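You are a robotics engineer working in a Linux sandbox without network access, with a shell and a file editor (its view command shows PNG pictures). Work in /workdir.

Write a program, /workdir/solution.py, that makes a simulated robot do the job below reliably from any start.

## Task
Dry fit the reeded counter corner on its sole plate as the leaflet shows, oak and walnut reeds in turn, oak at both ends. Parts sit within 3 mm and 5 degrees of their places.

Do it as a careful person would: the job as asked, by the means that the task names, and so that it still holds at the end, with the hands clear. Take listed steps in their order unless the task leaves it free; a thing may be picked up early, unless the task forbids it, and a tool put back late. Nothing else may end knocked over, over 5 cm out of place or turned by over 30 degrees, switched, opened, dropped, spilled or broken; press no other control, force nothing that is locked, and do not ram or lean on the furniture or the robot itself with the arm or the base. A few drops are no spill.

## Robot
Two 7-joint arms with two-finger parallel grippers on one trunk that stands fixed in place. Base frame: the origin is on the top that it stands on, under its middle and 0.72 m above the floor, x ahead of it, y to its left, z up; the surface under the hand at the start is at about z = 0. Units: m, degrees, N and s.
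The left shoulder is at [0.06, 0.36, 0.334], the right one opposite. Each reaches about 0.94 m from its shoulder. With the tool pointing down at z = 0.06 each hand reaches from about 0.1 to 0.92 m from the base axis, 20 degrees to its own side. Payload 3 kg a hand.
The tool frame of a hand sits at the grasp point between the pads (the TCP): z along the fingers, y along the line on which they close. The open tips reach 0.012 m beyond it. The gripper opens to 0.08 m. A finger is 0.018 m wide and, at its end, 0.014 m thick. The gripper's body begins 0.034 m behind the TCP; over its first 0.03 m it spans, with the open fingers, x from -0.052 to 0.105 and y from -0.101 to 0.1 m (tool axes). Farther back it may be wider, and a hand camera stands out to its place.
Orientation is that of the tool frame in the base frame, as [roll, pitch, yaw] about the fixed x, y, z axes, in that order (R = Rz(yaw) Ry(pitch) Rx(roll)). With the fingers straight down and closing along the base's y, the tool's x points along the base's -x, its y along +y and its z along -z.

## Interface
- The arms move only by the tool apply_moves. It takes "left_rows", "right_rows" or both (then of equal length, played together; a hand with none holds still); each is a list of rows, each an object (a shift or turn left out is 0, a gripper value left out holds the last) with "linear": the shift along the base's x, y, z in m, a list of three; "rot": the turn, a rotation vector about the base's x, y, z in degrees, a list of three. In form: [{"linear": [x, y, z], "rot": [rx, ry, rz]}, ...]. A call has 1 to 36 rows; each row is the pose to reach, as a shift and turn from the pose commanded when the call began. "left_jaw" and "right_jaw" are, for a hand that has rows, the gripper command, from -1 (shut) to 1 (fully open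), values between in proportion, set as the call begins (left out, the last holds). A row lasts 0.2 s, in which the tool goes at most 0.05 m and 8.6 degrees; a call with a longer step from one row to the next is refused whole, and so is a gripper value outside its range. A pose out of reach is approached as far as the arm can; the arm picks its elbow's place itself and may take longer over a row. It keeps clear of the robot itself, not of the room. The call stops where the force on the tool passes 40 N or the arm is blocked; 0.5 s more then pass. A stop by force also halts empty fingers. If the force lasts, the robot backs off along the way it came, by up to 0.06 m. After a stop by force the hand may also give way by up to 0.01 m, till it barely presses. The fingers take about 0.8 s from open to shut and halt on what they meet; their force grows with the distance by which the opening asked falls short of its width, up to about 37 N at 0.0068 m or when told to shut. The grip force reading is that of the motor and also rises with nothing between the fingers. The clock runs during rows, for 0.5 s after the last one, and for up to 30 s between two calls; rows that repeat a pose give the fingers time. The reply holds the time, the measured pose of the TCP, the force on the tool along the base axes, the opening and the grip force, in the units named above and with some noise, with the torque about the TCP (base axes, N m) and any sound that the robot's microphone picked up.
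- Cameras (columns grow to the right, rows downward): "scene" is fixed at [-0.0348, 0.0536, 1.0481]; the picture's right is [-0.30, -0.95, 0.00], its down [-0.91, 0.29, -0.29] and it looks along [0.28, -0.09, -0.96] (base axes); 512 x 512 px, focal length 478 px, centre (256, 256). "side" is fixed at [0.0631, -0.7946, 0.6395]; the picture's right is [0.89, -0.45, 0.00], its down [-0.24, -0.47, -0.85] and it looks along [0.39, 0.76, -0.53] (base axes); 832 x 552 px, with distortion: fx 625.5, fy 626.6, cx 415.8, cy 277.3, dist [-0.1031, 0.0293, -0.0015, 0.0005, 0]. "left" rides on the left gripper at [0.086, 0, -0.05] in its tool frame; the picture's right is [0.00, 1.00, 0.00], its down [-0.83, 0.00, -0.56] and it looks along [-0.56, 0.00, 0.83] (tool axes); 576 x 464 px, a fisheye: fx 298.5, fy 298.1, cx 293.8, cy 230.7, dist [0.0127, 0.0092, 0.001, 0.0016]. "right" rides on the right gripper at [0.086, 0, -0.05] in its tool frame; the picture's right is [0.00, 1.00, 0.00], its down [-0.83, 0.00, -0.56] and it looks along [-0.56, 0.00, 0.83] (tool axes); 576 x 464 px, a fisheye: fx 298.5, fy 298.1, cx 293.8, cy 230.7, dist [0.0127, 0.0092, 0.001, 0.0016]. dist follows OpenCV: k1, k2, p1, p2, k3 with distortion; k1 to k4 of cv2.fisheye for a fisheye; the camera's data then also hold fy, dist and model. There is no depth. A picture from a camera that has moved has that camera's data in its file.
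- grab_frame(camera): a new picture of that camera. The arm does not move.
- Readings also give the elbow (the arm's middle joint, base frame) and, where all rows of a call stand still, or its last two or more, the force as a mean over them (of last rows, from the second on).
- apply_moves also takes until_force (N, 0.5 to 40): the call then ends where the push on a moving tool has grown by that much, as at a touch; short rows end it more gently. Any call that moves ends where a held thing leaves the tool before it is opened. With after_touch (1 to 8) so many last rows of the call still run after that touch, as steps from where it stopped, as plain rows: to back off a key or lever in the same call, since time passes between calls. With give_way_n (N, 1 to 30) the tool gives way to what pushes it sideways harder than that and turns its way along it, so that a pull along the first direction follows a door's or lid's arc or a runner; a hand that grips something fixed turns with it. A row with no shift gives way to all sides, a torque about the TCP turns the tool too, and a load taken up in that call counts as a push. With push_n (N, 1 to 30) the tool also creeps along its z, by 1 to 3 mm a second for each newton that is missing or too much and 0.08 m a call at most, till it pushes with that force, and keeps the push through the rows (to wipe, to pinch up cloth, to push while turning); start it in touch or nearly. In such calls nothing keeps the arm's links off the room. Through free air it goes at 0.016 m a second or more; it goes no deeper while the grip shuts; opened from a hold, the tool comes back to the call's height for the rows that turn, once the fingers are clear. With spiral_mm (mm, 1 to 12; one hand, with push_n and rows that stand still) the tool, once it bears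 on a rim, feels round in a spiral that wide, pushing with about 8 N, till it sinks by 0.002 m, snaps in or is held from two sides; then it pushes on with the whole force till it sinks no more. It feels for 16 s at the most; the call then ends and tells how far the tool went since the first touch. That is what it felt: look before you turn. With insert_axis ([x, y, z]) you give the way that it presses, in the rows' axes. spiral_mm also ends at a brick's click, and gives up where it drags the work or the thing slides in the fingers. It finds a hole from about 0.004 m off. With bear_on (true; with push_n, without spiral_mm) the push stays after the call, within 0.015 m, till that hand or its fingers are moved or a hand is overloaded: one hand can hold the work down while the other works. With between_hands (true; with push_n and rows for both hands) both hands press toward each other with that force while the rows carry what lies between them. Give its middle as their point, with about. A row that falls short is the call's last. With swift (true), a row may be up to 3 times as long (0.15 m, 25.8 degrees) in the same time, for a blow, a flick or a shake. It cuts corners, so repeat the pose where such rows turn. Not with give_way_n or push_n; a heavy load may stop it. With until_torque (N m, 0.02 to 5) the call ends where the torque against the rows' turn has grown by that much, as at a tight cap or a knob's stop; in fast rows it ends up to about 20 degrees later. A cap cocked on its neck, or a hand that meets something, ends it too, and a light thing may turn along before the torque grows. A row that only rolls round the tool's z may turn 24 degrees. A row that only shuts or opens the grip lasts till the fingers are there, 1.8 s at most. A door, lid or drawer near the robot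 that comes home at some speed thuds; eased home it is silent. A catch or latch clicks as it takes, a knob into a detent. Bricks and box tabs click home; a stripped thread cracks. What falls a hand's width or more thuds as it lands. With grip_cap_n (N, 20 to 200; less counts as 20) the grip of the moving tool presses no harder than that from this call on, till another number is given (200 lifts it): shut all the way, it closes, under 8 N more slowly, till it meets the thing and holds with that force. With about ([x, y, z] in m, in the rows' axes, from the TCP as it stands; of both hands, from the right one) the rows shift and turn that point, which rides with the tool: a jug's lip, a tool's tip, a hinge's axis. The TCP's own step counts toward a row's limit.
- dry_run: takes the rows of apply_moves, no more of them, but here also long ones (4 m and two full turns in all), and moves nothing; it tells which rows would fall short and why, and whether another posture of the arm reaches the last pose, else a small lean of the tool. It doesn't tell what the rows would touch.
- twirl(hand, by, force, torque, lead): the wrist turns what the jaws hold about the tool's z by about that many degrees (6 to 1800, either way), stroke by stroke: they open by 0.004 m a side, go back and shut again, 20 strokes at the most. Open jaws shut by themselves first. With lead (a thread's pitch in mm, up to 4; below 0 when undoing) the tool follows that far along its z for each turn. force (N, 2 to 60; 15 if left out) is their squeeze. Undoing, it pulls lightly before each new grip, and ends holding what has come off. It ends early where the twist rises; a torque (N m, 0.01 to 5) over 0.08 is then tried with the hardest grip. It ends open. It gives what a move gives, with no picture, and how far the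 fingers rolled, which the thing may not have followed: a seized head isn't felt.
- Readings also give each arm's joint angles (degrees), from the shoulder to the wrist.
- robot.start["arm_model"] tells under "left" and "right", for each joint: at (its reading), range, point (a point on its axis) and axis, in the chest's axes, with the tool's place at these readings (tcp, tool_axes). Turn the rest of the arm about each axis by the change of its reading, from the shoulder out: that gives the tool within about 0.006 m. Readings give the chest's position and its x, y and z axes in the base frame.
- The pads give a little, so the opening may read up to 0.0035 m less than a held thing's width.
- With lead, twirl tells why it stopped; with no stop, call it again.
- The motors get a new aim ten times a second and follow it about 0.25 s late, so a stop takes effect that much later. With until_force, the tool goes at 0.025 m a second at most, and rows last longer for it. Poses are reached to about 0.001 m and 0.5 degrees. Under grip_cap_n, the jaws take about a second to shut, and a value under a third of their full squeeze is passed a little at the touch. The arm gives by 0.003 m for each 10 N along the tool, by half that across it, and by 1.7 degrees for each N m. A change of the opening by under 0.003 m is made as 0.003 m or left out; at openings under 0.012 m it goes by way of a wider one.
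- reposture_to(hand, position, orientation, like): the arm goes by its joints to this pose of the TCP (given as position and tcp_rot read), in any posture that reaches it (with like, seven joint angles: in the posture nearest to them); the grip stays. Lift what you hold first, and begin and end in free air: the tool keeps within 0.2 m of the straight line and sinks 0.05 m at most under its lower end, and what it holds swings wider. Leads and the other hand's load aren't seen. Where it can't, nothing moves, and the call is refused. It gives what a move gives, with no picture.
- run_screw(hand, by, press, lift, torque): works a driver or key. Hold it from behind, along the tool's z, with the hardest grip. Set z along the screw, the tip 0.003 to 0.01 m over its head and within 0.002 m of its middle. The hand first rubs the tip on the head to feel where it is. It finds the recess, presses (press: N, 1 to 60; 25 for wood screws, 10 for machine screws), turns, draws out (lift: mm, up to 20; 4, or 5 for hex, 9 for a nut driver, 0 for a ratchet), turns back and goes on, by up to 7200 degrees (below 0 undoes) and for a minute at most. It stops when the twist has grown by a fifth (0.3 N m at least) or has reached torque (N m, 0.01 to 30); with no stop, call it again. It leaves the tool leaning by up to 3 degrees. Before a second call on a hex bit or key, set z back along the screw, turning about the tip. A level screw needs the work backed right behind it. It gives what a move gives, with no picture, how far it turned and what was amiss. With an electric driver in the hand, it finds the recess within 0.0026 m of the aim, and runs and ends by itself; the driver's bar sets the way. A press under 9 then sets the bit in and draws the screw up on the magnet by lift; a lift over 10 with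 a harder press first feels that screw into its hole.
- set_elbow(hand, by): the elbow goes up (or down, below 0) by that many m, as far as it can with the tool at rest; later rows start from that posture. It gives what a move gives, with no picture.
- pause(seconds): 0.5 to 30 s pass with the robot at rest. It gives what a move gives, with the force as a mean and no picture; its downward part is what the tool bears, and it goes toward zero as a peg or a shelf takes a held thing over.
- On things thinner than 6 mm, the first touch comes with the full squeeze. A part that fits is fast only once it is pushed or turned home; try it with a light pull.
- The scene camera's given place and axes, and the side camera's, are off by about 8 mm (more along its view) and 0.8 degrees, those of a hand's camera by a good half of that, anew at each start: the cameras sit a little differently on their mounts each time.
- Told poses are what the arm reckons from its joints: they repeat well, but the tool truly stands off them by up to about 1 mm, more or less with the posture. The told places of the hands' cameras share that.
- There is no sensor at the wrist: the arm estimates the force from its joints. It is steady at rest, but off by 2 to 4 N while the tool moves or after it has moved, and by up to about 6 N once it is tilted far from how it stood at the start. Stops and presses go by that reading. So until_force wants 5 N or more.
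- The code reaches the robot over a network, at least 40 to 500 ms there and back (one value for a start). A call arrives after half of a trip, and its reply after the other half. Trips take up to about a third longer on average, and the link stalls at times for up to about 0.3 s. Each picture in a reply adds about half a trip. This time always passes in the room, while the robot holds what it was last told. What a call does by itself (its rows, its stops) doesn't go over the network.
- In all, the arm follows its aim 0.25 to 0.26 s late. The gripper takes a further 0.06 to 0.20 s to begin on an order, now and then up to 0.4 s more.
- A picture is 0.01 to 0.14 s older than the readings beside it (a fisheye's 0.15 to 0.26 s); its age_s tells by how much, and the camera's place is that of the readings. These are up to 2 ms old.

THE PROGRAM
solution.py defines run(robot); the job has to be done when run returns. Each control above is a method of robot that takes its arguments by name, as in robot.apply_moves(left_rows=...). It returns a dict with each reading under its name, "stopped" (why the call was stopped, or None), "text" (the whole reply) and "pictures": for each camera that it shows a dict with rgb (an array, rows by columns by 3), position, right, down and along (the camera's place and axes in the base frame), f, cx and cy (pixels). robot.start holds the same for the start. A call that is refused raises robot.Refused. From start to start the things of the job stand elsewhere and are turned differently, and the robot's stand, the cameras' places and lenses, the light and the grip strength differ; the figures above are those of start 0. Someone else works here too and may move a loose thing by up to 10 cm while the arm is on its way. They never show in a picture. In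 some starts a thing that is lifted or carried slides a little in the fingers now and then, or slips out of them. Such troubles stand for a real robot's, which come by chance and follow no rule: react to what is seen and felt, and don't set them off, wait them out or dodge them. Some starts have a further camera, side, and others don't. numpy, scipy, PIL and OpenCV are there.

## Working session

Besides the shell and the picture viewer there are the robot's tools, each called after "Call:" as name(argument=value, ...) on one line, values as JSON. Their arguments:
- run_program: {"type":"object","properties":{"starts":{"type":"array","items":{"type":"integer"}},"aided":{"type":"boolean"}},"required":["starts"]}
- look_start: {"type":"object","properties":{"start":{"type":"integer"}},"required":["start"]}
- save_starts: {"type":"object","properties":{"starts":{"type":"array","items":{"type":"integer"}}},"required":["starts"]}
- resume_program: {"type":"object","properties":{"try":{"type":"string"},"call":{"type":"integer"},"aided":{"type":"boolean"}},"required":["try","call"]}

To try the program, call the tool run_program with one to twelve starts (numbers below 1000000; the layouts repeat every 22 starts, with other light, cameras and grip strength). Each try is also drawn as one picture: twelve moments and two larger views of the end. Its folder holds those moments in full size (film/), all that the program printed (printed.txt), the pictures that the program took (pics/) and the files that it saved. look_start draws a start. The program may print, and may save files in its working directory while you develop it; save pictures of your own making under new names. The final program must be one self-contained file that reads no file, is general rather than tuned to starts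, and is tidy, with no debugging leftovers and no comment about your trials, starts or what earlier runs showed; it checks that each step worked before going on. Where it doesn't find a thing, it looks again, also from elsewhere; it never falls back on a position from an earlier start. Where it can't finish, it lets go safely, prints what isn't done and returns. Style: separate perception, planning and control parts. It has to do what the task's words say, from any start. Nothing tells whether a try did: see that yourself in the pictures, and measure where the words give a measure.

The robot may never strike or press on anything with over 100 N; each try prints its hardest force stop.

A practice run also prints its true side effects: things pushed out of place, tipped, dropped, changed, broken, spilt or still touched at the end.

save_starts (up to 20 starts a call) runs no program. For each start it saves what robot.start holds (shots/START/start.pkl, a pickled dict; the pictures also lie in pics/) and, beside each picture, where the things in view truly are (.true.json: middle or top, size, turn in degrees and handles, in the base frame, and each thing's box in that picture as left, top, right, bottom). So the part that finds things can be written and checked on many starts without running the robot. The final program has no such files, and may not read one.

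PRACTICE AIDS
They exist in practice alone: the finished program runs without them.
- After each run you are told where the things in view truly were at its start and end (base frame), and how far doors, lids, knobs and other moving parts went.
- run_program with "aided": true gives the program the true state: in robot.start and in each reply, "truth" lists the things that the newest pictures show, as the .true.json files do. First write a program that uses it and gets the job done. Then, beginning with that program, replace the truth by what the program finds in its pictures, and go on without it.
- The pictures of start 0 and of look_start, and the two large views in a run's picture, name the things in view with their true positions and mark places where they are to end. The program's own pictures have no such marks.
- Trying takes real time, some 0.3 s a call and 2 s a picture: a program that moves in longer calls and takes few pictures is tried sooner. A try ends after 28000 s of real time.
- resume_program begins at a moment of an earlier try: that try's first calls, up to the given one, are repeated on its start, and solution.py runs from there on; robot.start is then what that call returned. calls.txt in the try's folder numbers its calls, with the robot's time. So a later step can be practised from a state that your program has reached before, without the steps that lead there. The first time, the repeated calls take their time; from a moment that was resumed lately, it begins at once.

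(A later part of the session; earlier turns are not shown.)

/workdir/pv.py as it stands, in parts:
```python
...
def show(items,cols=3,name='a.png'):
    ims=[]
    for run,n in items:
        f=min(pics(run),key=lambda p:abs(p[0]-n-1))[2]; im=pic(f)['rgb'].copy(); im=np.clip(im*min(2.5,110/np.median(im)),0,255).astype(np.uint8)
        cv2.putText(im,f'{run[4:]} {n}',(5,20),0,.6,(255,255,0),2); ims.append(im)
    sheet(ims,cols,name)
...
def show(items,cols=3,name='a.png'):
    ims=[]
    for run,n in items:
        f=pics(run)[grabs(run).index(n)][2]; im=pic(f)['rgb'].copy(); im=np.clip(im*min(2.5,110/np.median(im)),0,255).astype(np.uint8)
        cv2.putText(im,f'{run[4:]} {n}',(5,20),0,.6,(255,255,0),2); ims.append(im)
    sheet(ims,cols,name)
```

View /workdir/v/a66.png

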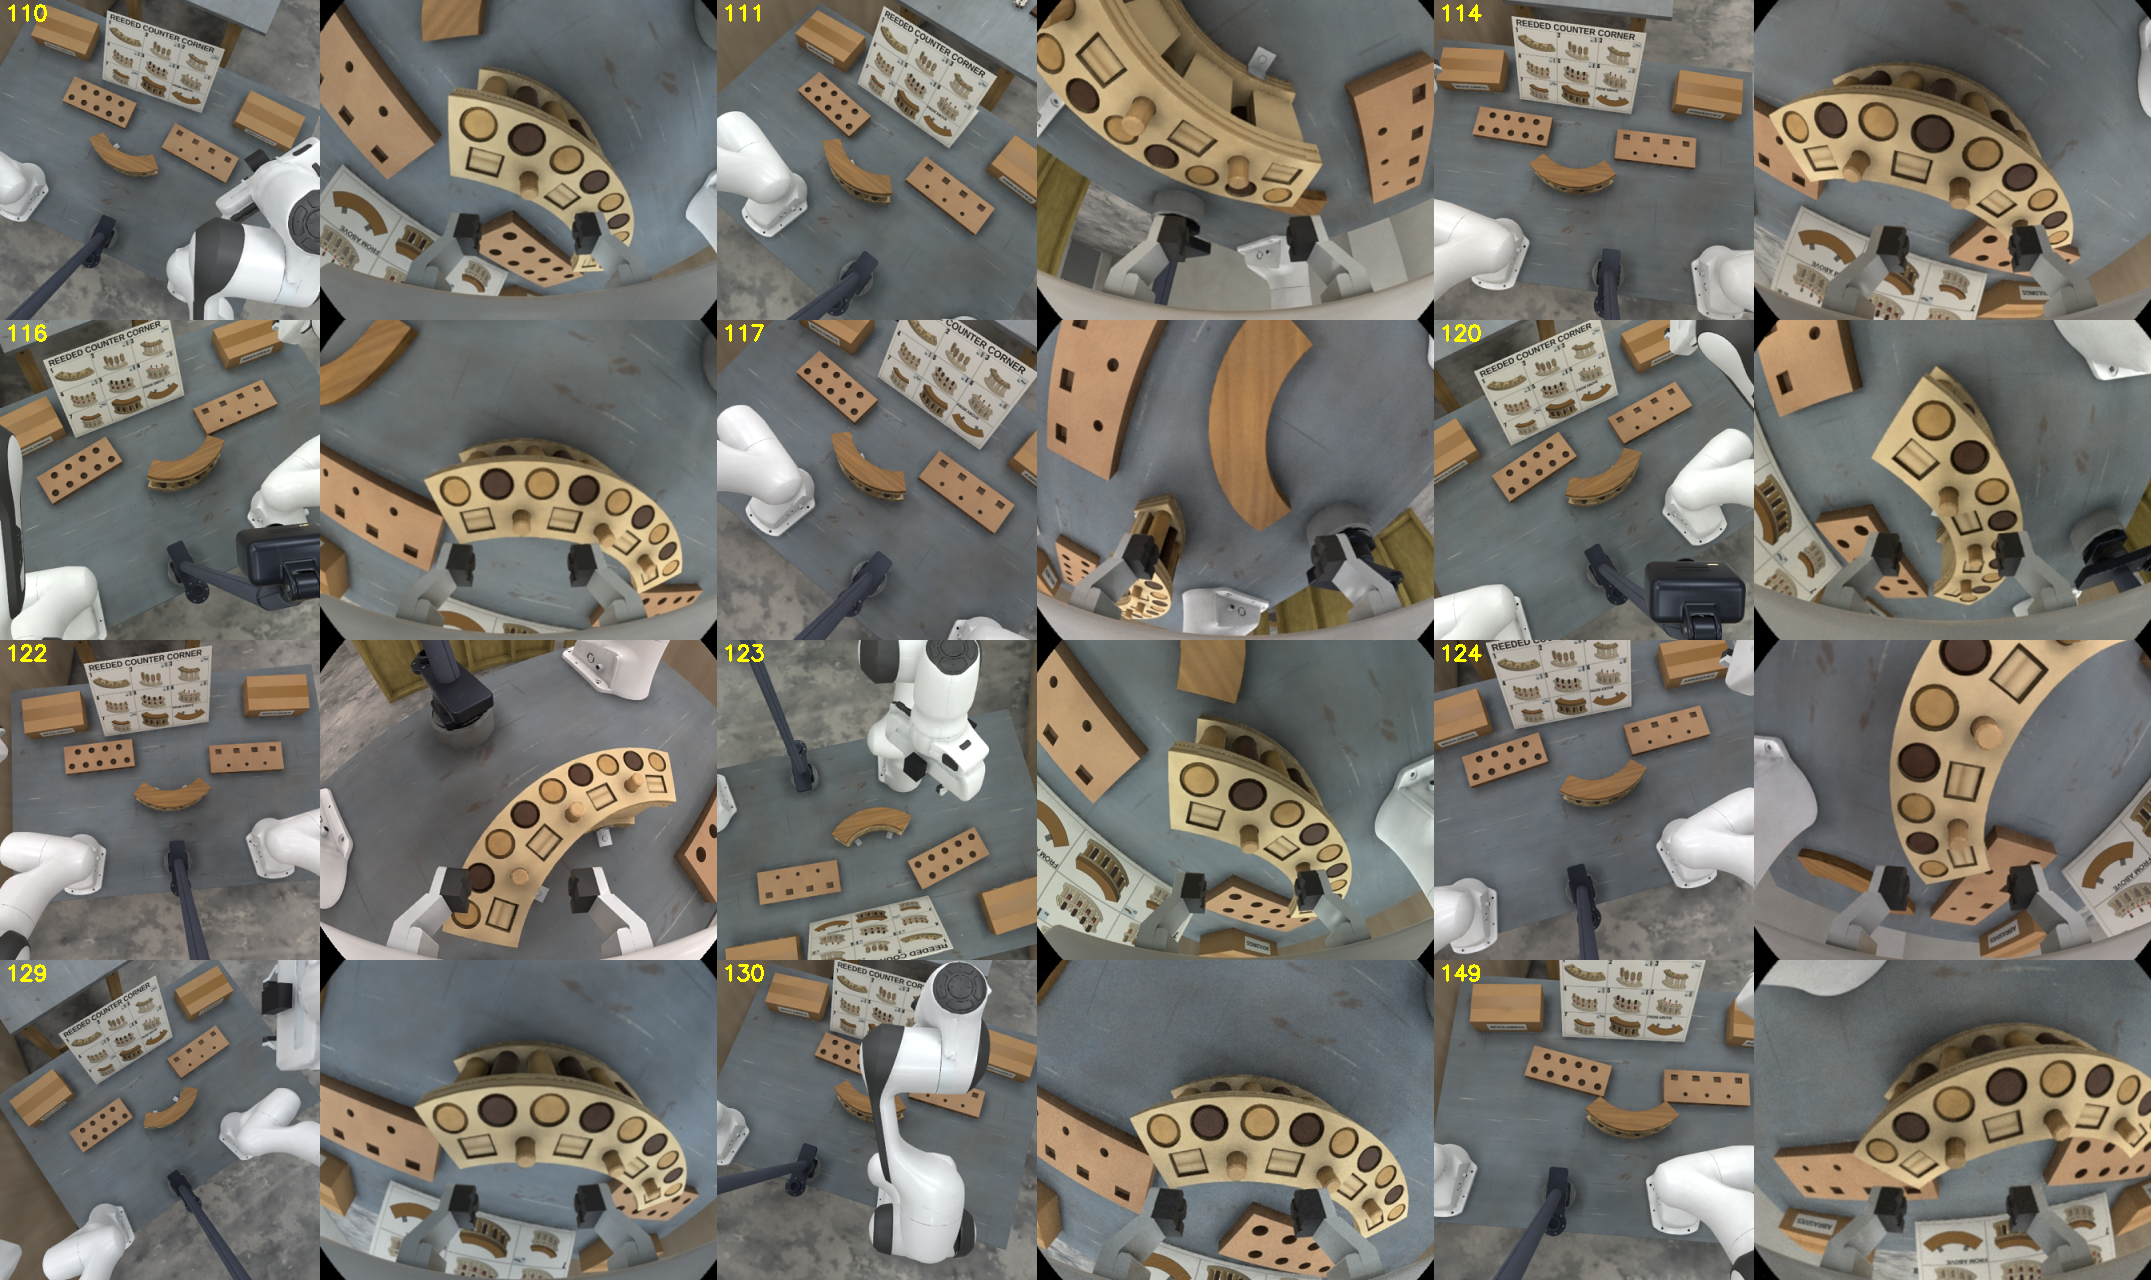

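View /workdir/v/a64.png

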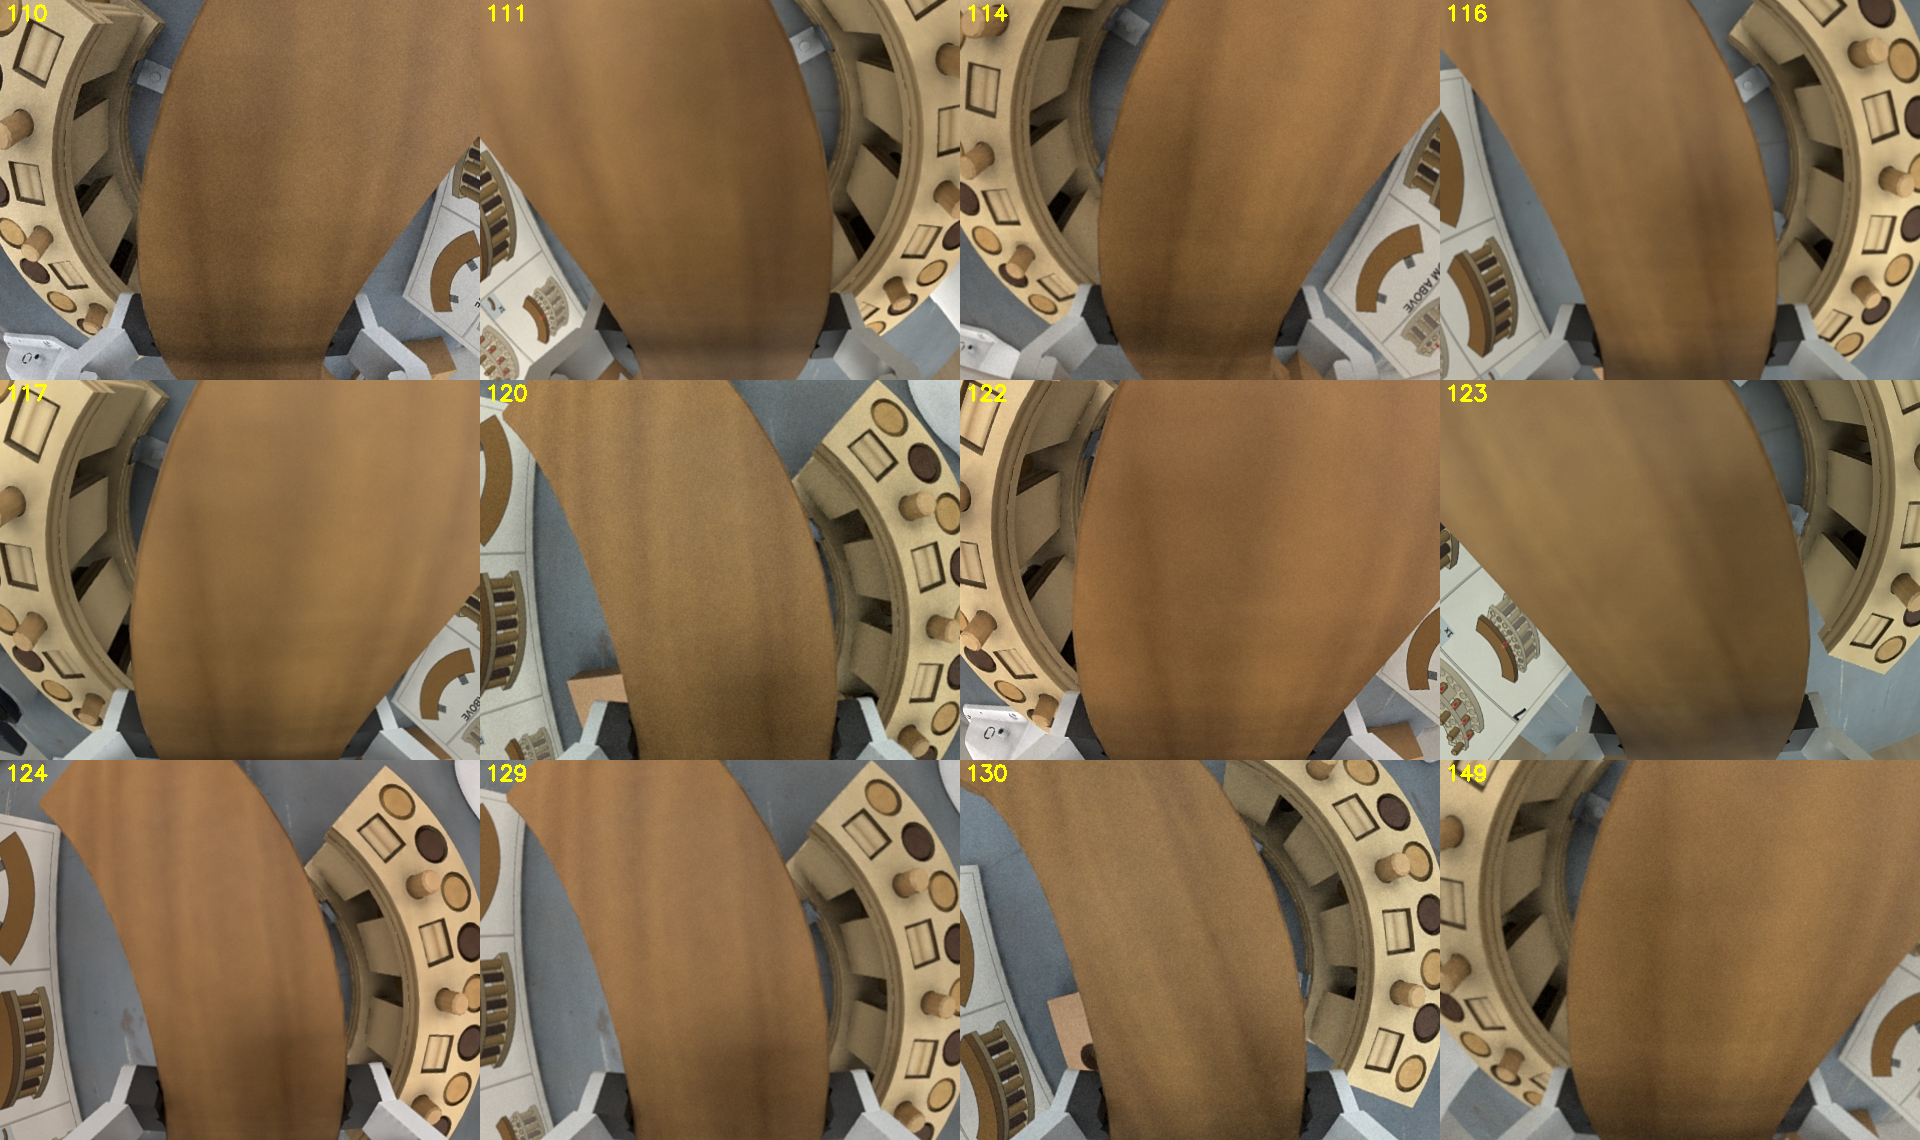

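```bash
cd /workdir && cat runs/035_start122/printed.txt | head -40; echo ----; cat runs/035_start116/printed.txt | head -30; cat cs.py; grep -n "fell short" -B25 -A6 src/*.py | head -150
```

```text
Setback: the cap tipped in the hand.
Setback: the right hand fell short.
Setback: the right hand fell short.
Setback: the top rib slipped out of the right hand.
Setback: the right hand fell short.
Setback: the top rib slipped out of the right hand.
Setback: the top rib slipped out of the right hand.
The corner is dry fitted.
----
Setback: the dowel slipped out of the left hand.
Setback: the top rib slipped out of the right hand.
Setback: the right hand fell short.
Setback: the top rib slipped out of the right hand.
The corner is dry fitted.
import sys
for run in sys.argv[1:]:
    s=''
    for l in open(f'runs/{run}/calls.txt'):
        w=l.split(); c={'apply_moves':'m','reposture_to':'R','pause':'','grab_frame':'[%s]'%w[0]}.get(w[3],'?'); s+=c
    print(run,s)
src/60_control.py-91-        return rows
src/60_control.py-92-
src/60_control.py-93-    def glide(self, *legs, opening=None, wait=0, **options):
src/60_control.py-94-        """Set the jaws, wait so many rows, then move in straight lines. Tells whether the move was stopped.
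src/60_control.py-95-
src/60_control.py-96-        Rows count from the pose last commanded, which lies beyond the tool while it is pressing on something.
src/60_control.py-97-        """
src/60_control.py-98-        start = self.tool if self.pressing is None else self.pressing
src/60_control.py-99-        rows = [np.zeros(6)] * wait + self._rows(start, legs)
src/60_control.py-100-        rows = [rows[k] for k in np.linspace(len(rows) - 1, 0, min(len(rows), self.MOST_ROWS - 1)).astype(int)[::-1]]
src/60_control.py-101-        options[f"{self.hand}_rows"] = [{"linear": row[:3].tolist(), "rot": np.degrees(row[3:]).tolist()}
src/60_control.py-102-                                        for row in rows + rows[-1:]]
src/60_control.py-103-        if opening is not None:
src/60_control.py-104-            options[f"{self.hand}_jaw"] = float(np.clip(2 * opening / JAW_OPEN - 1, -1, 1))
src/60_control.py-105-        self._call(self.robot.apply_moves, **options)
src/60_control.py-106-        stopped, end = bool(self.readings["stopped"]), legs[-1][0] if legs else start
src/60_control.py-107-        if not stopped and ("until_force" in options or not legs) and 2 * MM < self.tool[2, 3] - end[2, 3] < 12 * MM:
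src/60_control.py-108-            self.pressing = end
src/60_control.py-109-        return stopped
src/60_control.py-110-
src/60_control.py-111-    def reach(self, *legs, slack=3 * MM, **options):
src/60_control.py-112-        """Glide, and insist on getting there."""
src/60_control.py-113-        stopped, end = self.glide(*legs, **options), legs[-1][0]
src/60_control.py-114-        miss = difference(self.tool, end)
src/60_control.py-115-        if length(miss[:3]) > slack or length(miss[3:]) > 10 * slack:
src/60_control.py:116:            raise self.failure(end, f"the {self.hand} hand fell short", self.tool[:3, 3] if stopped else None)
src/60_control.py-117-
src/60_control.py-118-    def edge_to(self, joints):
src/60_control.py-119-        """Glide to the tool pose of a posture close by, unless the tool is about there."""
src/60_control.py-120-        tool = self.model.forward(joints)
src/60_control.py-121-        if length(difference(self.tool, tool)[:3]) > 15 * MM:
src/60_control.py-122-            self.glide((tool, 0.12))
--
src/60_control.py-411-        end = max(short, -1.5 * MM)
src/60_control.py-412-        begun = max(end, slot.entry - 7 * MM)
src/60_control.py-413-
src/60_control.py-414-        def push(tool, height, speed, force):
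src/60_control.py-415-            arm.glide((raised(tool, height), speed), until_force=force)
src/60_control.py-416-            return arm.tool[2, 3] - tool[2, 3] < max(height, 0.0) + 2.5 * MM
src/60_control.py-417-
src/60_control.py-418-        arm.reach((raised(target @ hold, slot.entry + 14 * MM), 0.08))
src/60_control.py-419-        for along, out in self.NUDGES:
src/60_control.py-420-            tool = nudged(self.room, placing.goal.at(target), along * MM, out * MM) @ hold
src/60_control.py-421-            arm.glide((raised(arm.tool, max(0.0, tool[2, 3] + slot.entry + 4 * MM - arm.tool[2, 3])), 0.03),
src/60_control.py-422-                      (raised(tool, slot.entry + 4 * MM), 0.025))
src/60_control.py-423-            if push(tool, begun, 0.01, 8 if slot.shape in ARCS else 13):
src/60_control.py-424-                if push(tool, end, 0.025, 14):
src/60_control.py-425-                    return True
src/60_control.py-426-                break
src/60_control.py-427-        arm.glide((raised(tool, slot.entry + 20 * MM), 0.04))
src/60_control.py-428-        return False
src/60_control.py-429-
src/60_control.py-430-    def _set_down(self, arm, placing, target):
src/60_control.py-431-        """Lower the load till it stands on the bench, or the hand can go no deeper."""
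src/60_control.py-432-        tool = target @ inverse(arm.load.pose)
src/60_control.py-433-        end = max(self._short(arm, placing, tool), -3 * MM)
src/60_control.py-434-        touched = arm.glide((raised(tool, 4 * MM), 0.025), (raised(tool, end), 0.008), until_force=7)
src/60_control.py-435-        if not touched and arm.tool[2, 3] > tool[2, 3] + end + 4 * MM:
src/60_control.py:436:            raise arm.failure(tool, f"the {arm.hand} hand fell short")
src/60_control.py-437-        return True
src/60_control.py-438-
src/60_control.py-439-    def _sink(self, arm, opening):
src/60_control.py-440-        """Feel whether a reed that was let go has sunk home; if not, take its tip and feel for the hole below."""
src/60_control.py-441-        low = arm.tool
src/60_control.py-442-        for nudge in (0, 2, -2, 3.5, -3.5, 0):
```

```bash
cd /workdir && cat pv.py && python3 cs.py 035_start122 | sed -n 55,135p | cut -c1-200
```

```text
# views from the pics of an unaided run
from data import *
import json,os
from PIL import Image
def pics(run):
    out=[]
    for f in sorted(glob.glob(f'runs/{run}/pics/*.json'),key=lambda f:int(os.path.basename(f).split('_')[0])):
        n,c=os.path.basename(f)[:-5].split('_')
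        if int(n)>0 and c in HANDS: out.append((int(n),c,f))
    return out
def pic(f):
    d=json.load(open(f)); d['rgb']=np.array(Image.open(f[:-5]+'.png').convert('RGB')); return d
def pviews(run,count,skip=0):
    L={}; out=[]
    for n,c,f in pics(run)[skip:count]:
        p=pic(f); L.setdefault(c,Lens(p)); v=View(p,L[c],0.08,CAMERA_POST); v.hand=c; v.no=n; out.append(v)
    return out
def show(items,cols=3,name='a.png'):
    ims=[]
    for run,n in items:
        f=min(pics(run),key=lambda p:abs(p[0]-n-1))[2]; im=pic(f)['rgb'].copy(); im=np.clip(im*min(2.5,110/np.median(im)),0,255).astype(np.uint8)
        cv2.putText(im,f'{run[4:]} {n}',(5,20),0,.6,(255,255,0),2); ims.append(im)
    sheet(ims,cols,name)
def grabs(run): return [int(l.split()[0]) for l in open(f'runs/{run}/calls.txt') if 'grab_frame' in l]
def show(items,cols=3,name='a.png'):
    ims=[]
    for run,n in items:
        f=pics(run)[grabs(run).index(n)][2]; im=pic(f)['rgb'].copy(); im=np.clip(im*min(2.5,110/np.median(im)),0,255).astype(np.uint8)
        cv2.putText(im,f'{run[4:]} {n}',(5,20),0,.6,(255,255,0),2); ims.append(im)
    sheet(ims,cols,name)
```

```bash
cd /workdir && python3 cs.py 035_start122 035_start116 035_start117; head -5 runs/035_start122/calls.txt; sed -n 1,92p src/60_control.py
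```

```text
035_start122 mmRR[6]R[9]R[12]RR[16]RRRR[22]R[25]RR[29]R[32]R[35]RR[39]RRR[44]R[47]R[50]R[53]R[56]RRR[61]R[64]R[67]R[70]m[73]mmmm[79]mmmmmmR[88]R[91]R[94]R[97]RRR[102]mmR[107]m[110]mmmmRm[118]mmm[123]Rm[127]m[130]mmmmmmRR[140]R[143]RR[147]R[150]Rmm[155]m[158]mmmm[164]mRm[169]mmm[174]RRRm[180]m[183]mmmmRRm[192]mmmmmm[200]R[203]m[206]mmmm[212]RRmmmm[220]RRR[225]m[228]mmmmRm[236]mmmmmm[244]RRR[249]m[252]mmmmRm[260]mmmmmm[268]RRR[273]m[276]mmmmRm[284]mmmmmm[292]R[295]m[298]mmmmmR[306]R[309]R[312]R[315]Rm[319]m[322]mmmmmR[330]R[333]R[336]R[339]Rm[343]m[346]mmmm[352]Rmm[357]mmmmmm[365]R[368]m[371]mmmmRm[379]mmmmmmmmRm[391]m[394]mmmmRm[402]mmmmmmmmRm[414]m[417]mmmmRm[425]mmmmmmmmRRR[438]m[441]mmmmRm[449]mmmmmmmmRm[461]m[464]mmmmRm[472]mmmmmmmmRm[484]m[487]mmmmRm[495]mmmmmmmmRm[507]m[510]mmmmRm[518]mmmmmmmmRRRRm[533]m[536]mmmmRm[544]mmmmmmmmRRRm[558]m[561]mmmmRm[569]mmmmmmmmRm[581]m[584]mmmmRm[592]mmmmmm[600]RRm[605]m[608]mmmmmRRm[618]mmmmmm[626]RRRm[632]m[635]mmmmRm[643]mmmmmm[651]RRR[656]m[659]mmmm[665]RRmm[671]mmmmmm[679]RR
035_start116 mmRR[6]R[9]R[12]RR[16]RRRR[22]R[25]RR[29]R[32]R[35]RR[39]RRR[44]R[47]R[50]R[53]R[56]RR[60]R[63]RR[67]Rm[71]m[74]mmmmmRRRR[85]R[88]R[91]R[94]RRRm[100]m[103]mmmmRm[111]mmm[116]RRR[121]m[124]mmmm[130]Rm[134]mmm[139]R[142]m[145]mmmmRm[153]mmmmmm[161]RR[165]m[168]mmmmRm[176]mmmmmm[184]RRR[189]m[192]mmmmRm[200]mmmmmm[208]R[211]m[214]mmmmRm[222]mmmmmm[230]R[233]m[236]mmmmmR[244]mR[248]R[251]R[254]Rm[258]m[261]mmmmmR[269]R[272]mR[276]R[279]Rm[283]m[286]mmmm[292]Rmm[297]mmmmmm[305]R[308]m[311]mmmmRm[319]mmmmmmmmRRR[332]m[335]mmmmRm[343]mmmmmmmmRm[355]m[358]mmmmRm[366]mmmmmmmmRm[378]m[381]mmmmRm[389]mmmmmmmmRm[401]m[404]mmmmRm[412]mmmmmmmmRm[424]m[427]mmmmRm[435]mmmmmmmmRm[447]m[450]mmmmRm[458]mmmmmmmmRm[470]m[473]mmmmRm[481]mmmmmmmmRm[493]m[496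]mmmmRm[504]mmmmmmmmRRm[517]m[520]mmmmRm[528]mmmmmm[536]R[539]m[542]mmmmRm[550]mmmmmmmmmm[562]RRRm[568]m[571]mmmmRm[579]mmmmmm[587]R[590]m[593]mmmm[599]Rmm[604]mmmmmm[612]R
035_start117 mmRR[6]R[9]R[12]RR[16]RRRR[22]R[25]RR[29]R[32]R[35]RR[39]RRR[44]R[47]R[50]R[53]R[56]RRR[61]R[64]R[67]RRR[72]m[75]mmmmRm[83]mmm[88]R[91]m[94]mmmmRmm[103]mmmmmm[111]mR[115]m[118]mmmmRm[126]mmmmmm[134]R[137]m[140]mmmmRm[148]mmmmmm[156]RRRR[162]m[165]mmmmRm[173]mmm[178]RR[182]m[185]mmmmRm[193]mmmmmm[201]RRRR[207]m[210]mmmmR[218]R[221]R[224]R[227]Rm[231]m[234]mmmm[240]RRm[245]mmm[250]RR[254]m[257]mmmm[263]Rmm[268]mmmmmm[276]R[279]m[282]mmmmRmm[291]mmmmmmmmmRRR[305]m[308]mmmmRm[316]mmmmmmmmRm[328]m[331]mmmmRm[339]mmmmmmmmRm[351]m[354]mmmmRm[362]mmm[367]RRm[372]m[375]mmmmRm[383]mmmmmmmmmRRR[397]m[400]mmmmRm[408]mmm[413]RRm[418]m[421]mmmmRmm[430]mmmmmmmmRRm[443]m[446]mmmmRm[454]mmmmmmmmRm[466]m[469]mmmmRmm[478]mmmmmmmmmRRR[492]m[495]mmmmRm[503]mmmmmmmmRm[515]m[518]mmmmRm[526]mmm[531]RRm[536]m[539]mmmmRm[547]mmmmmmmmRm[559]m[562]mmmmRmm[571]mmmmmm[579]mR[583]m[586]mmmmRm[594]mmmmmm[602]R[605]m[608]mmmmRm[616]mmmmmmmmmmmm[630]RRRR[636]m[639]mmmm[645]Rm[649]mmm[654]RRRR[660]m[663]mmmm[669]Rmm[674]mmmmmm[682]RR
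1 1.5 s apply_moves
2 3.1 s apply_moves
3 6.0 s reposture_to
4 8.8 s reposture_to
5 10.0 s pause
# =============================================================================
# Control
# =============================================================================

class Mishap(Exception):
    """A step did not go as planned. `place` is where things may no longer be as they were."""

    def __init__(self, text, place=None):
        super().__init__(text)
        self.place = place


class Arm:
    """One arm with its gripper and camera. Tool poses are given in the frame that the camera's data use."""

    ROW_TIME, MOST_ROWS = 0.2, 36

    def __init__(self, robot, readings, hand):
        self.robot, self.readings, self.hand = robot, readings, hand
        self.model = ArmModel(robot.start, hand)
        self.lens = None
        self.bias = np.zeros(3)
        self.offset = EYE
        self.barred = []
        self.load = None
        self.sticky = False
        self.pressing = None

    def _call(self, control, **arguments):
        self.pressing = None
        self.readings.update(control(**arguments))
        if self.load and self.opening < 5 * MM:
            lost, self.load = self.load.at(self.tool @ self.load.pose), None
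            raise Mishap(f"the {lost.shape.name} slipped out of the {self.hand} hand", lost.middle)

    def _read(self, name):
        return np.array(self.readings[f"{self.hand}_{name}"])

    @property
    def joints(self):
        return np.radians(self._read("joint angles"))

    @property
    def tool(self):
        rotation = Rotation.from_euler("xyz", self._read("tcp_rot"), degrees=True).as_matrix()
        return pose(self._read("position") + self.bias, rotation)

    @property
    def opening(self):
        return float(self._read("grip_width"))

    @property
    def force(self):
        return self._read("ft_force")

    def links(self, farthest=7):
        """Cubes about the links, for masking them out of pictures."""
        keep = self.model.ball_links <= farthest
        return Boxes.around(self.model.balls(self.joints)[keep], 0.85 * self.model.ball_radii[keep])

    def failure(self, tool, text, place=None):
        """A mishap that also keeps the planner off the tool pose at which it happened."""
        self.barred.append(tool)
        return Mishap(text, place)

    def swing(self, joints):
        """Go to a posture by the joints. Tells whether the robot found a way to it."""
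        tool = self.model.forward(joints)
        angles = Rotation.from_matrix(tool[:3, :3]).as_euler("xyz", degrees=True)
        try:
            self._call(self.robot.reposture_to, hand=self.hand, position=(tool[:3, 3] - self.bias).tolist(),
                       orientation=angles.tolist(), like=np.degrees(joints).tolist())
        except self.robot.Refused:
            return False
        if self.readings["stopped"] or length(self.tool[:3, 3] - tool[:3, 3]) > 15 * MM:
            raise Mishap(f"the {self.hand} arm was held up on its way")
        return self.is_at(joints)

    def is_at(self, joints):
        miss = length((self.tool - self.model.forward(joints))[:3, 3])
        return np.abs(self.joints - joints).max() < 0.5 and miss < 20 * MM

    def _rows(self, start, legs):
        """Rows along straight legs, each given as its end pose and its speed."""
        here, rows = start, []
        for end, speed in legs:
            step = difference(here, end)
            count = max(1, int(np.ceil(max(length(step[:3]) / (speed * self.ROW_TIME), length(step[3:]) / 0.1))))
            rows += [difference(start, between(here, end, (k + 1) / count)) for k in range(count)]
            here = end
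        return rows
```

```bash
cd /workdir && sed -n 118,410p src/60_control.py
```

```text
    def edge_to(self, joints):
        """Glide to the tool pose of a posture close by, unless the tool is about there."""
        tool = self.model.forward(joints)
        if length(difference(self.tool, tool)[:3]) > 15 * MM:
            self.glide((tool, 0.12))

    def set_jaws(self, opening):
        self.glide(opening=opening, wait=3 + int(abs(opening - self.opening) / JAW_OPEN * 5))

    def rise(self):
        """Go straight up till the hand and its load clear what stands on the bench."""
        height = rise_for(self.tool, self.load)
        if height > 8 * MM:
            self.reach((raised(self.tool, min(height, 24 * MM)), 0.06), (raised(self.tool, height), 0.15),
                       slack=10 * MM)

    def look(self, other):
        """Let the arm come to rest and take a picture."""
        self._call(self.robot.pause, seconds=0.5)
        picture = self.robot.grab_frame(camera=self.hand)["pictures"][self.hand]
        self.lens = self.lens or Lens(picture)
        view = View(picture, self.lens, self.opening, self.links(5) + other.links() + CAMERA_POST)
        self.bias = view.tool[:3, 3] - self._read("position")
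        return view


class Rig:
    """Both arms. One works at a time while the other rests, leaning back."""

    def __init__(self, robot, room):
        self.robot, self.room = robot, room
        readings = dict(robot.start)
        self.arms = {hand: Arm(robot, readings, hand) for hand in HANDS}
        self.rng = np.random.default_rng(0)

    def other(self, arm):
        return self.arms[HANDS[arm.hand == "left"]]

    def space(self, arm, obstacles, other_resting=True):
        other = self.other(arm)
        joints = REST if other_resting else other.joints
        return Space(arm.model, arm.joints, obstacles, other.model.balls(joints), other.model.ball_radii, arm.barred)

    def swing(self, arm, joints):
        """Take an arm to a posture; close to the other arm it goes in a straight line."""
        for attempt in range(4):
            space = self.space(arm, self.room.obstacles(), other_resting=False)
            arm.edge_to(space.backed_off(arm.joints))
            route = space.route(arm.joints, space.backed_off(joints), arm.load, self.rng, direct=attempt != 1)
            if route and all(arm.swing(posture) for posture in route):
                arm.edge_to(joints)
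                return
        raise arm.failure(arm.model.forward(joints), f"the {arm.hand} arm finds no way")

    def rest(self, arm):
        if not arm.is_at(REST):
            self.swing(arm, REST)

    def travel(self, arm, joints):
        self.rest(self.other(arm))
        self.swing(arm, joints)

    def look(self, arm):
        return arm.look(self.other(arm))


class Scout:
    """Takes the cameras round and keeps the model of the room up to date."""

    # For the left hand: the x and y to look at, the azimuth and the distance. The right hand mirrors it.
    TOUR = ((0.4, 0.51, -30, 0.55), (0.36, 0.47, -100, 0.45), (0.42, 0.47, 10, 0.45), (0.27, 0.47, 130, 0.45),
            (0.3, 0.15, -120, 0.45), (0.42, 0.15, -10, 0.45))
    # Changes of azimuth, distance and slope to fall back on where an arm can't take the view asked for.
    VARIANTS = sorted(itertools.product((0, 15, -15, 30, -30), (0, 0.06, 0.12), (26, 8, 42)),
                      key=lambda variant: abs(variant[0]) / 20 + variant[1] / 0.05 + abs(variant[2] - 26) / 12)

    def __init__(self, rig, room):
        self.rig, self.room = rig, room
        self.tours = 0

    def _view(self, arm, target, azimuth, distance):
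        """A list with a view of a spot on the bench; empty where the arm can't get one."""
        for swivel, farther, slope in self.VARIANTS:
            tool = viewpoint(np.r_[target[:2], 0.0], azimuth + swivel, distance + farther, slope)
            reach = self.rig.space(arm, self.room.obstacles()).stand(tool, arm.load)
            if reach:
                try:
                    self.rig.travel(arm, reach.joints)
                except Mishap:
                    continue
                return [self.rig.look(arm)]
        return []

    def _tour(self):
        """Views of the whole bench; each tour takes them from elsewhere than the one before."""
        views, swivel = [], (0, 45, -45)[self.tours % 3]
        self.tours += 1
        for arm, (x, y, azimuth, distance) in itertools.product(self.rig.arms.values(), self.TOUR):
            views += self._view(arm, (x, arm.model.side * y), arm.model.side * azimuth + swivel, distance)
        return views

    def _calibrate(self, views):
        """Find the sole plate and, on it, how each camera sits. Returns the further views taken, or None."""
        plate = Search(views, []).rough_plate((0.05, 0.7, -0.6, 0.6))
        if plate is None:
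            return None
        fits, more = {}, []
        for arm in reversed(self.rig.arms.values()):
            for azimuths in ((-90, -10, 70), (-130, -50, 30, 110)):
                for azimuth in azimuths:
                    more += self._view(arm, plate.middle, arm.model.side * azimuth, 0.29)
                fit = calibrate([view for view in views + more if view.lens is arm.lens], plate, Boxes())
                if fit.holds(0.8):
                    fits[arm] = fit.pose
                    break
            else:
                return None
        plate.pose = between(*fits.values(), 0.5)
        for arm, seen in fits.items():
            arm.offset = seen @ inverse(plate.pose)
        self.room.things.append(plate)
        return more

    def _recount(self, views, region):
        """Strike out the things that the views belie, then look for whatever is lacking."""
        room = self.room
        for thing in room.loose() + room.bare_dowels():
            if is_gone(views, thing, room.others(thing)):
                room.things.remove(thing)
        for part in map(room.seated, room.next_slots()):
            if room.lacking(part.shape) and is_there(views, part, room.things):
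                room.things.append(as_it_stands(views, part, room.things))
        search = Search(views, room.things)
        for awkward, shape in itertools.product((False, True), STOCK):
            if room.lacking(shape) and (shape in LOOSE or not awkward):
                for thing in search.find(shape, room.lacking(shape), region, awkward):
                    room.admit(thing)
        if room.lacking(DOWEL) and any(slot.shape is DOWEL for slot in room.next_slots()):
            room.things += search.dowels_on(room.of(RIB)[0], room.lacking(DOWEL))

    def survey(self):
        """Look over the whole bench."""
        views = self._tour()
        if not self.room.of(PLATE):
            more = self._calibrate(views)
            if more is None:
                return
            views += more
        self._recount(views, self.room.bench())
        self.room.surveyed = True

    def look_around(self, place):
        """Look over the part of the bench about a place."""
        arms = sorted(self.rig.arms.values(), key=lambda arm: abs(length(place[:2] - arm.model.shoulder[:2]) - 0.48))
        views = []
        for arm, azimuth in itertools.product(arms, (-110, 0, 110, 180)):
            if len(views) < 4:
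                views += self._view(arm, place, azimuth, 0.36)
        x0, x1, y0, y1 = self.room.bench()
        self._recount(views, (max(x0, place[0] - 0.25), min(x1, place[0] + 0.25),
                              max(y0, place[1] - 0.25), min(y1, place[1] + 0.25)))


class Fitter:
    """Carries out moves, and checks each stage by sight or by touch."""

    # Where to feel for a slot, in millimetres along the arc and out from it.
    NUDGES = sorted(itertools.product((0, 1.5, -1.5, 3, -3), (0, 1.5, -1.5)), key=lambda n: np.hypot(n[0], 1.4 * n[1]))

    def __init__(self, rig, room):
        self.rig, self.room = rig, room

    def _look_between(self, arm):
        """A view from high up, with the empty jaws open so that they hide little."""
        if arm.opening < 30 * MM:
            arm.set_jaws(50 * MM)
        return self.rig.look(arm)

    def _spot(self, views, thing):
        """Bring a thing's pose up to date from the view from above it and, later, the one from close by.

        From close by the hand shades the thing, so its colour tells little, and the cap's ends are hardly in sight.
        """
        others, from_above = self.room.others(thing), len(views) == 1
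        fit = examine(views, thing, others, 6 * MM if from_above else 3 * MM, by_colour=from_above)
        if not fit.holds(0.55) or belies(views[-1], thing.at(fit.pose), others):
            self.room.things.remove(thing)
            raise Mishap(f"the {thing.shape.name} is not where it was", thing.middle)
        if from_above or thing.shape is not CAP:
            thing.pose = fit.pose

    def _approach(self, arm, move):
        """Bring the jaws to just above a thing. Returns the grip's tool pose, or None if the plan no longer fits."""
        thing, grip, planned = move.thing, move.grip, move.thing.pose
        hand = (PALM + fingers(grip.opening)).placed(grip.tool)
        standoff = 12 * MM + max(fingers(0.0).placed(grip.tool).landing(thing.boxes, grip.opening / 2 + 2 * PUSH_GAP),
                                 hand.landing(self.room.without(thing).obstacles(), 6 * MM))
        self.rig.travel(arm, move.reach.joints)
        views = []
        for _ in range(2):
            views.append(self.rig.look(arm) if views else self._look_between(arm))
            self._spot(views, thing)
            tool = thing.pose @ inverse(planned) @ grip.tool
            if length((tool - grip.tool)[:3, 3]) > 5 * MM or degrees_between(grip.tool, tool) > 5:
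                return None
            arm.reach((raised(tool, standoff), 0.12), opening=grip.opening)
        return tool

    def fetch(self, arm, move):
        """Take a thing and lift it. Tells whether that was done; if not, the thing's pose has been corrected."""
        tool = self._approach(arm, move)
        if tool is None:
            return False
        arm.reach((tool, 0.025), until_force=9)
        arm.set_jaws(0.0)
        self.room.things.remove(move.thing)
        least = move.thing.shape.size[1] if move.grip.rough else move.grip.width
        if not least - 4.5 * MM < arm.opening < move.grip.width + 2.5 * MM:
            arm.set_jaws(move.grip.opening)
            raise arm.failure(tool, f"the jaws missed the {move.thing.shape.name}", move.thing.middle)
        arm.load = move.grip.load
        self._lift(arm)
        return True

    def _lift(self, arm):
        """Lift the load, a leaning bar at first along its length. An arc that tips in the jaws is laid down again."""
        start, load = arm.tool, arm.load
        clear, axis = sidestep(self.room, load, start, arm.opening), (start @ load.pose)[:3, 2]
        if load.shape in BARS and 0.85 < axis[2] < 0.998:
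            arm.glide((pose(15 * MM * axis) @ start, 0.025), until_force=15)
        elif not np.allclose(clear, start):
            arm.glide((raised(start, 3 * MM), 0.02), (raised(clear, 3 * MM), 0.025), until_force=12)
        arm.rise()
        if load.shape in ARCS:
            fit = fit_load(self.rig.look(arm), load)
            if not fit.holds(0.55) or degrees_between(load.pose, fit.pose) > 12:
                raise arm.failure(start, f"the {load.shape.name} tipped in the hand", self.let_down(arm))

    def push(self, arm, move):
        """Set the fingertips down behind a thing and push it along the bench."""
        tool, push = self._approach(arm, move), move.push
        if tool is None:
            return
        arm.barred.append(tool)
        arm.reach((tool, 0.025), until_force=9)
        arm.glide((pose(push.way) @ tool, 0.025), until_force=12)
        arm.glide((pose(-PUSH_GAP * unit(push.way)) @ arm.tool, 0.02))
        move.thing.pose = push.slide @ move.thing.pose
        arm.rise()
        self._spot([self._look_between(arm)], move.thing)

    def _sight_guide(self, arm, view, slot):
        """Note how far off this hand's camera shows the arc that guides a part to its slot, if it shows it."""
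        guide = self.room.of(slot.guide)[0]
        sunk = [thing for thing in self.room.things
                if thing.slot and thing.shape in (STUD,) + REEDS and slot.guide is RIB]
        offset = guide_offset(view, guide, boxes_of(self.room.others(guide, *sunk)) + arm.load.boxes.placed(view.tool))
        if offset is not None:
            arm.offset = offset

    def _aim(self, arm, goal):
        """Look at the load and at its goal from close above. Returns the goal's pose as this camera sees it.

        A lopsided load is left as it hangs, since the bench lays it flat again.
        """
        entry = goal.slot.entry if goal.slot else 20 * MM
        above = raised(goal.pose @ inverse(arm.load.pose), entry + 20 * MM)
        arm.reach((above, 0.12))
        if is_lopsided(arm.load):
            return goal.pose
        if goal.slot and goal.shape in ARCS:
            arm.glide((pose(-0.12 * goal.pose[:3, 0]) @ above, 0.12))
        view = self.rig.look(arm)
        fit = fit_load(view, arm.load)
        if fit.holds(0.4 if goal.shape is DOWEL else 0.55):
            arm.load = arm.load.at(fit.pose)
        elif goal.slot:
            raise Mishap(f"the {goal.shape.name} can't be made out in the hand")
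        if not goal.slot:
            return goal.pose
        self._sight_guide(arm, view, goal.slot)
        return arm.offset @ goal.pose

    def _short(self, arm, placing, tool):
        """How far above a tool pose the hand has to stop."""
        return shortfall(tool, arm.load, arm.opening, placing.opening, 1 * MM, self.room.obstacles())

    def _insert(self, arm, placing, target):
        """Feel for the load's slot and push it in. Tells whether it went in as far as the hand can follow."""
        slot, hold = placing.goal.slot, inverse(arm.load.pose)
        short = self._short(arm, placing, placing.goal.pose @ hold)
        if short > slot.drop + 2 * MM:
            raise Mishap(f"the {slot.shape.name} sits badly in the hand")
```

```bash
cd /workdir && python3 -c "
from pv import *
r='035_start122'
show([(r,n) for n in (155,158,164,169,174,180,183,192,203,206,212,295,298,306,319,322)],cols=4)
" && sed -n 183,222p runs/035_start122/calls.txt | tr '\n' ';' ; ls runs/035_start122
```

```text
183 428.9 s grab_frame;184 430.2 s apply_moves;185 432.4 s apply_moves;186 434.7 s apply_moves;187 437.0 s apply_moves;188 440.1 s reposture_to;189 441.9 s reposture_to;190 443.9 s apply_moves;191 445.1 s pause;192 445.3 s grab_frame;193 446.7 s apply_moves;194 448.4 s apply_moves;195 450.6 s apply_moves;196 452.1 s apply_moves;197 454.8 s apply_moves;198 457.1 s apply_moves;199 458.4 s pause;200 458.6 s grab_frame;201 469.0 s reposture_to;202 470.2 s pause;203 470.4 s grab_frame;204 472.6 s apply_moves;205 473.9 s pause;206 474.1 s grab_frame;207 475.7 s apply_moves;208 477.8 s apply_moves;209 480.6 s apply_moves;210 482.9 s apply_moves;211 484.2 s pause;212 484.4 s grab_frame;213 488.0 s reposture_to;214 491.6 s reposture_to;215 494.1 s apply_moves;216 497.7 s apply_moves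;217 499.8 s apply_moves;218 502.1 s apply_moves;219 503.3 s pause;220 503.6 s grab_frame;221 507.4 s reposture_to;222 510.1 s reposture_to;calls.txt
film
film.png
pics
printed.txt
solution.py
```

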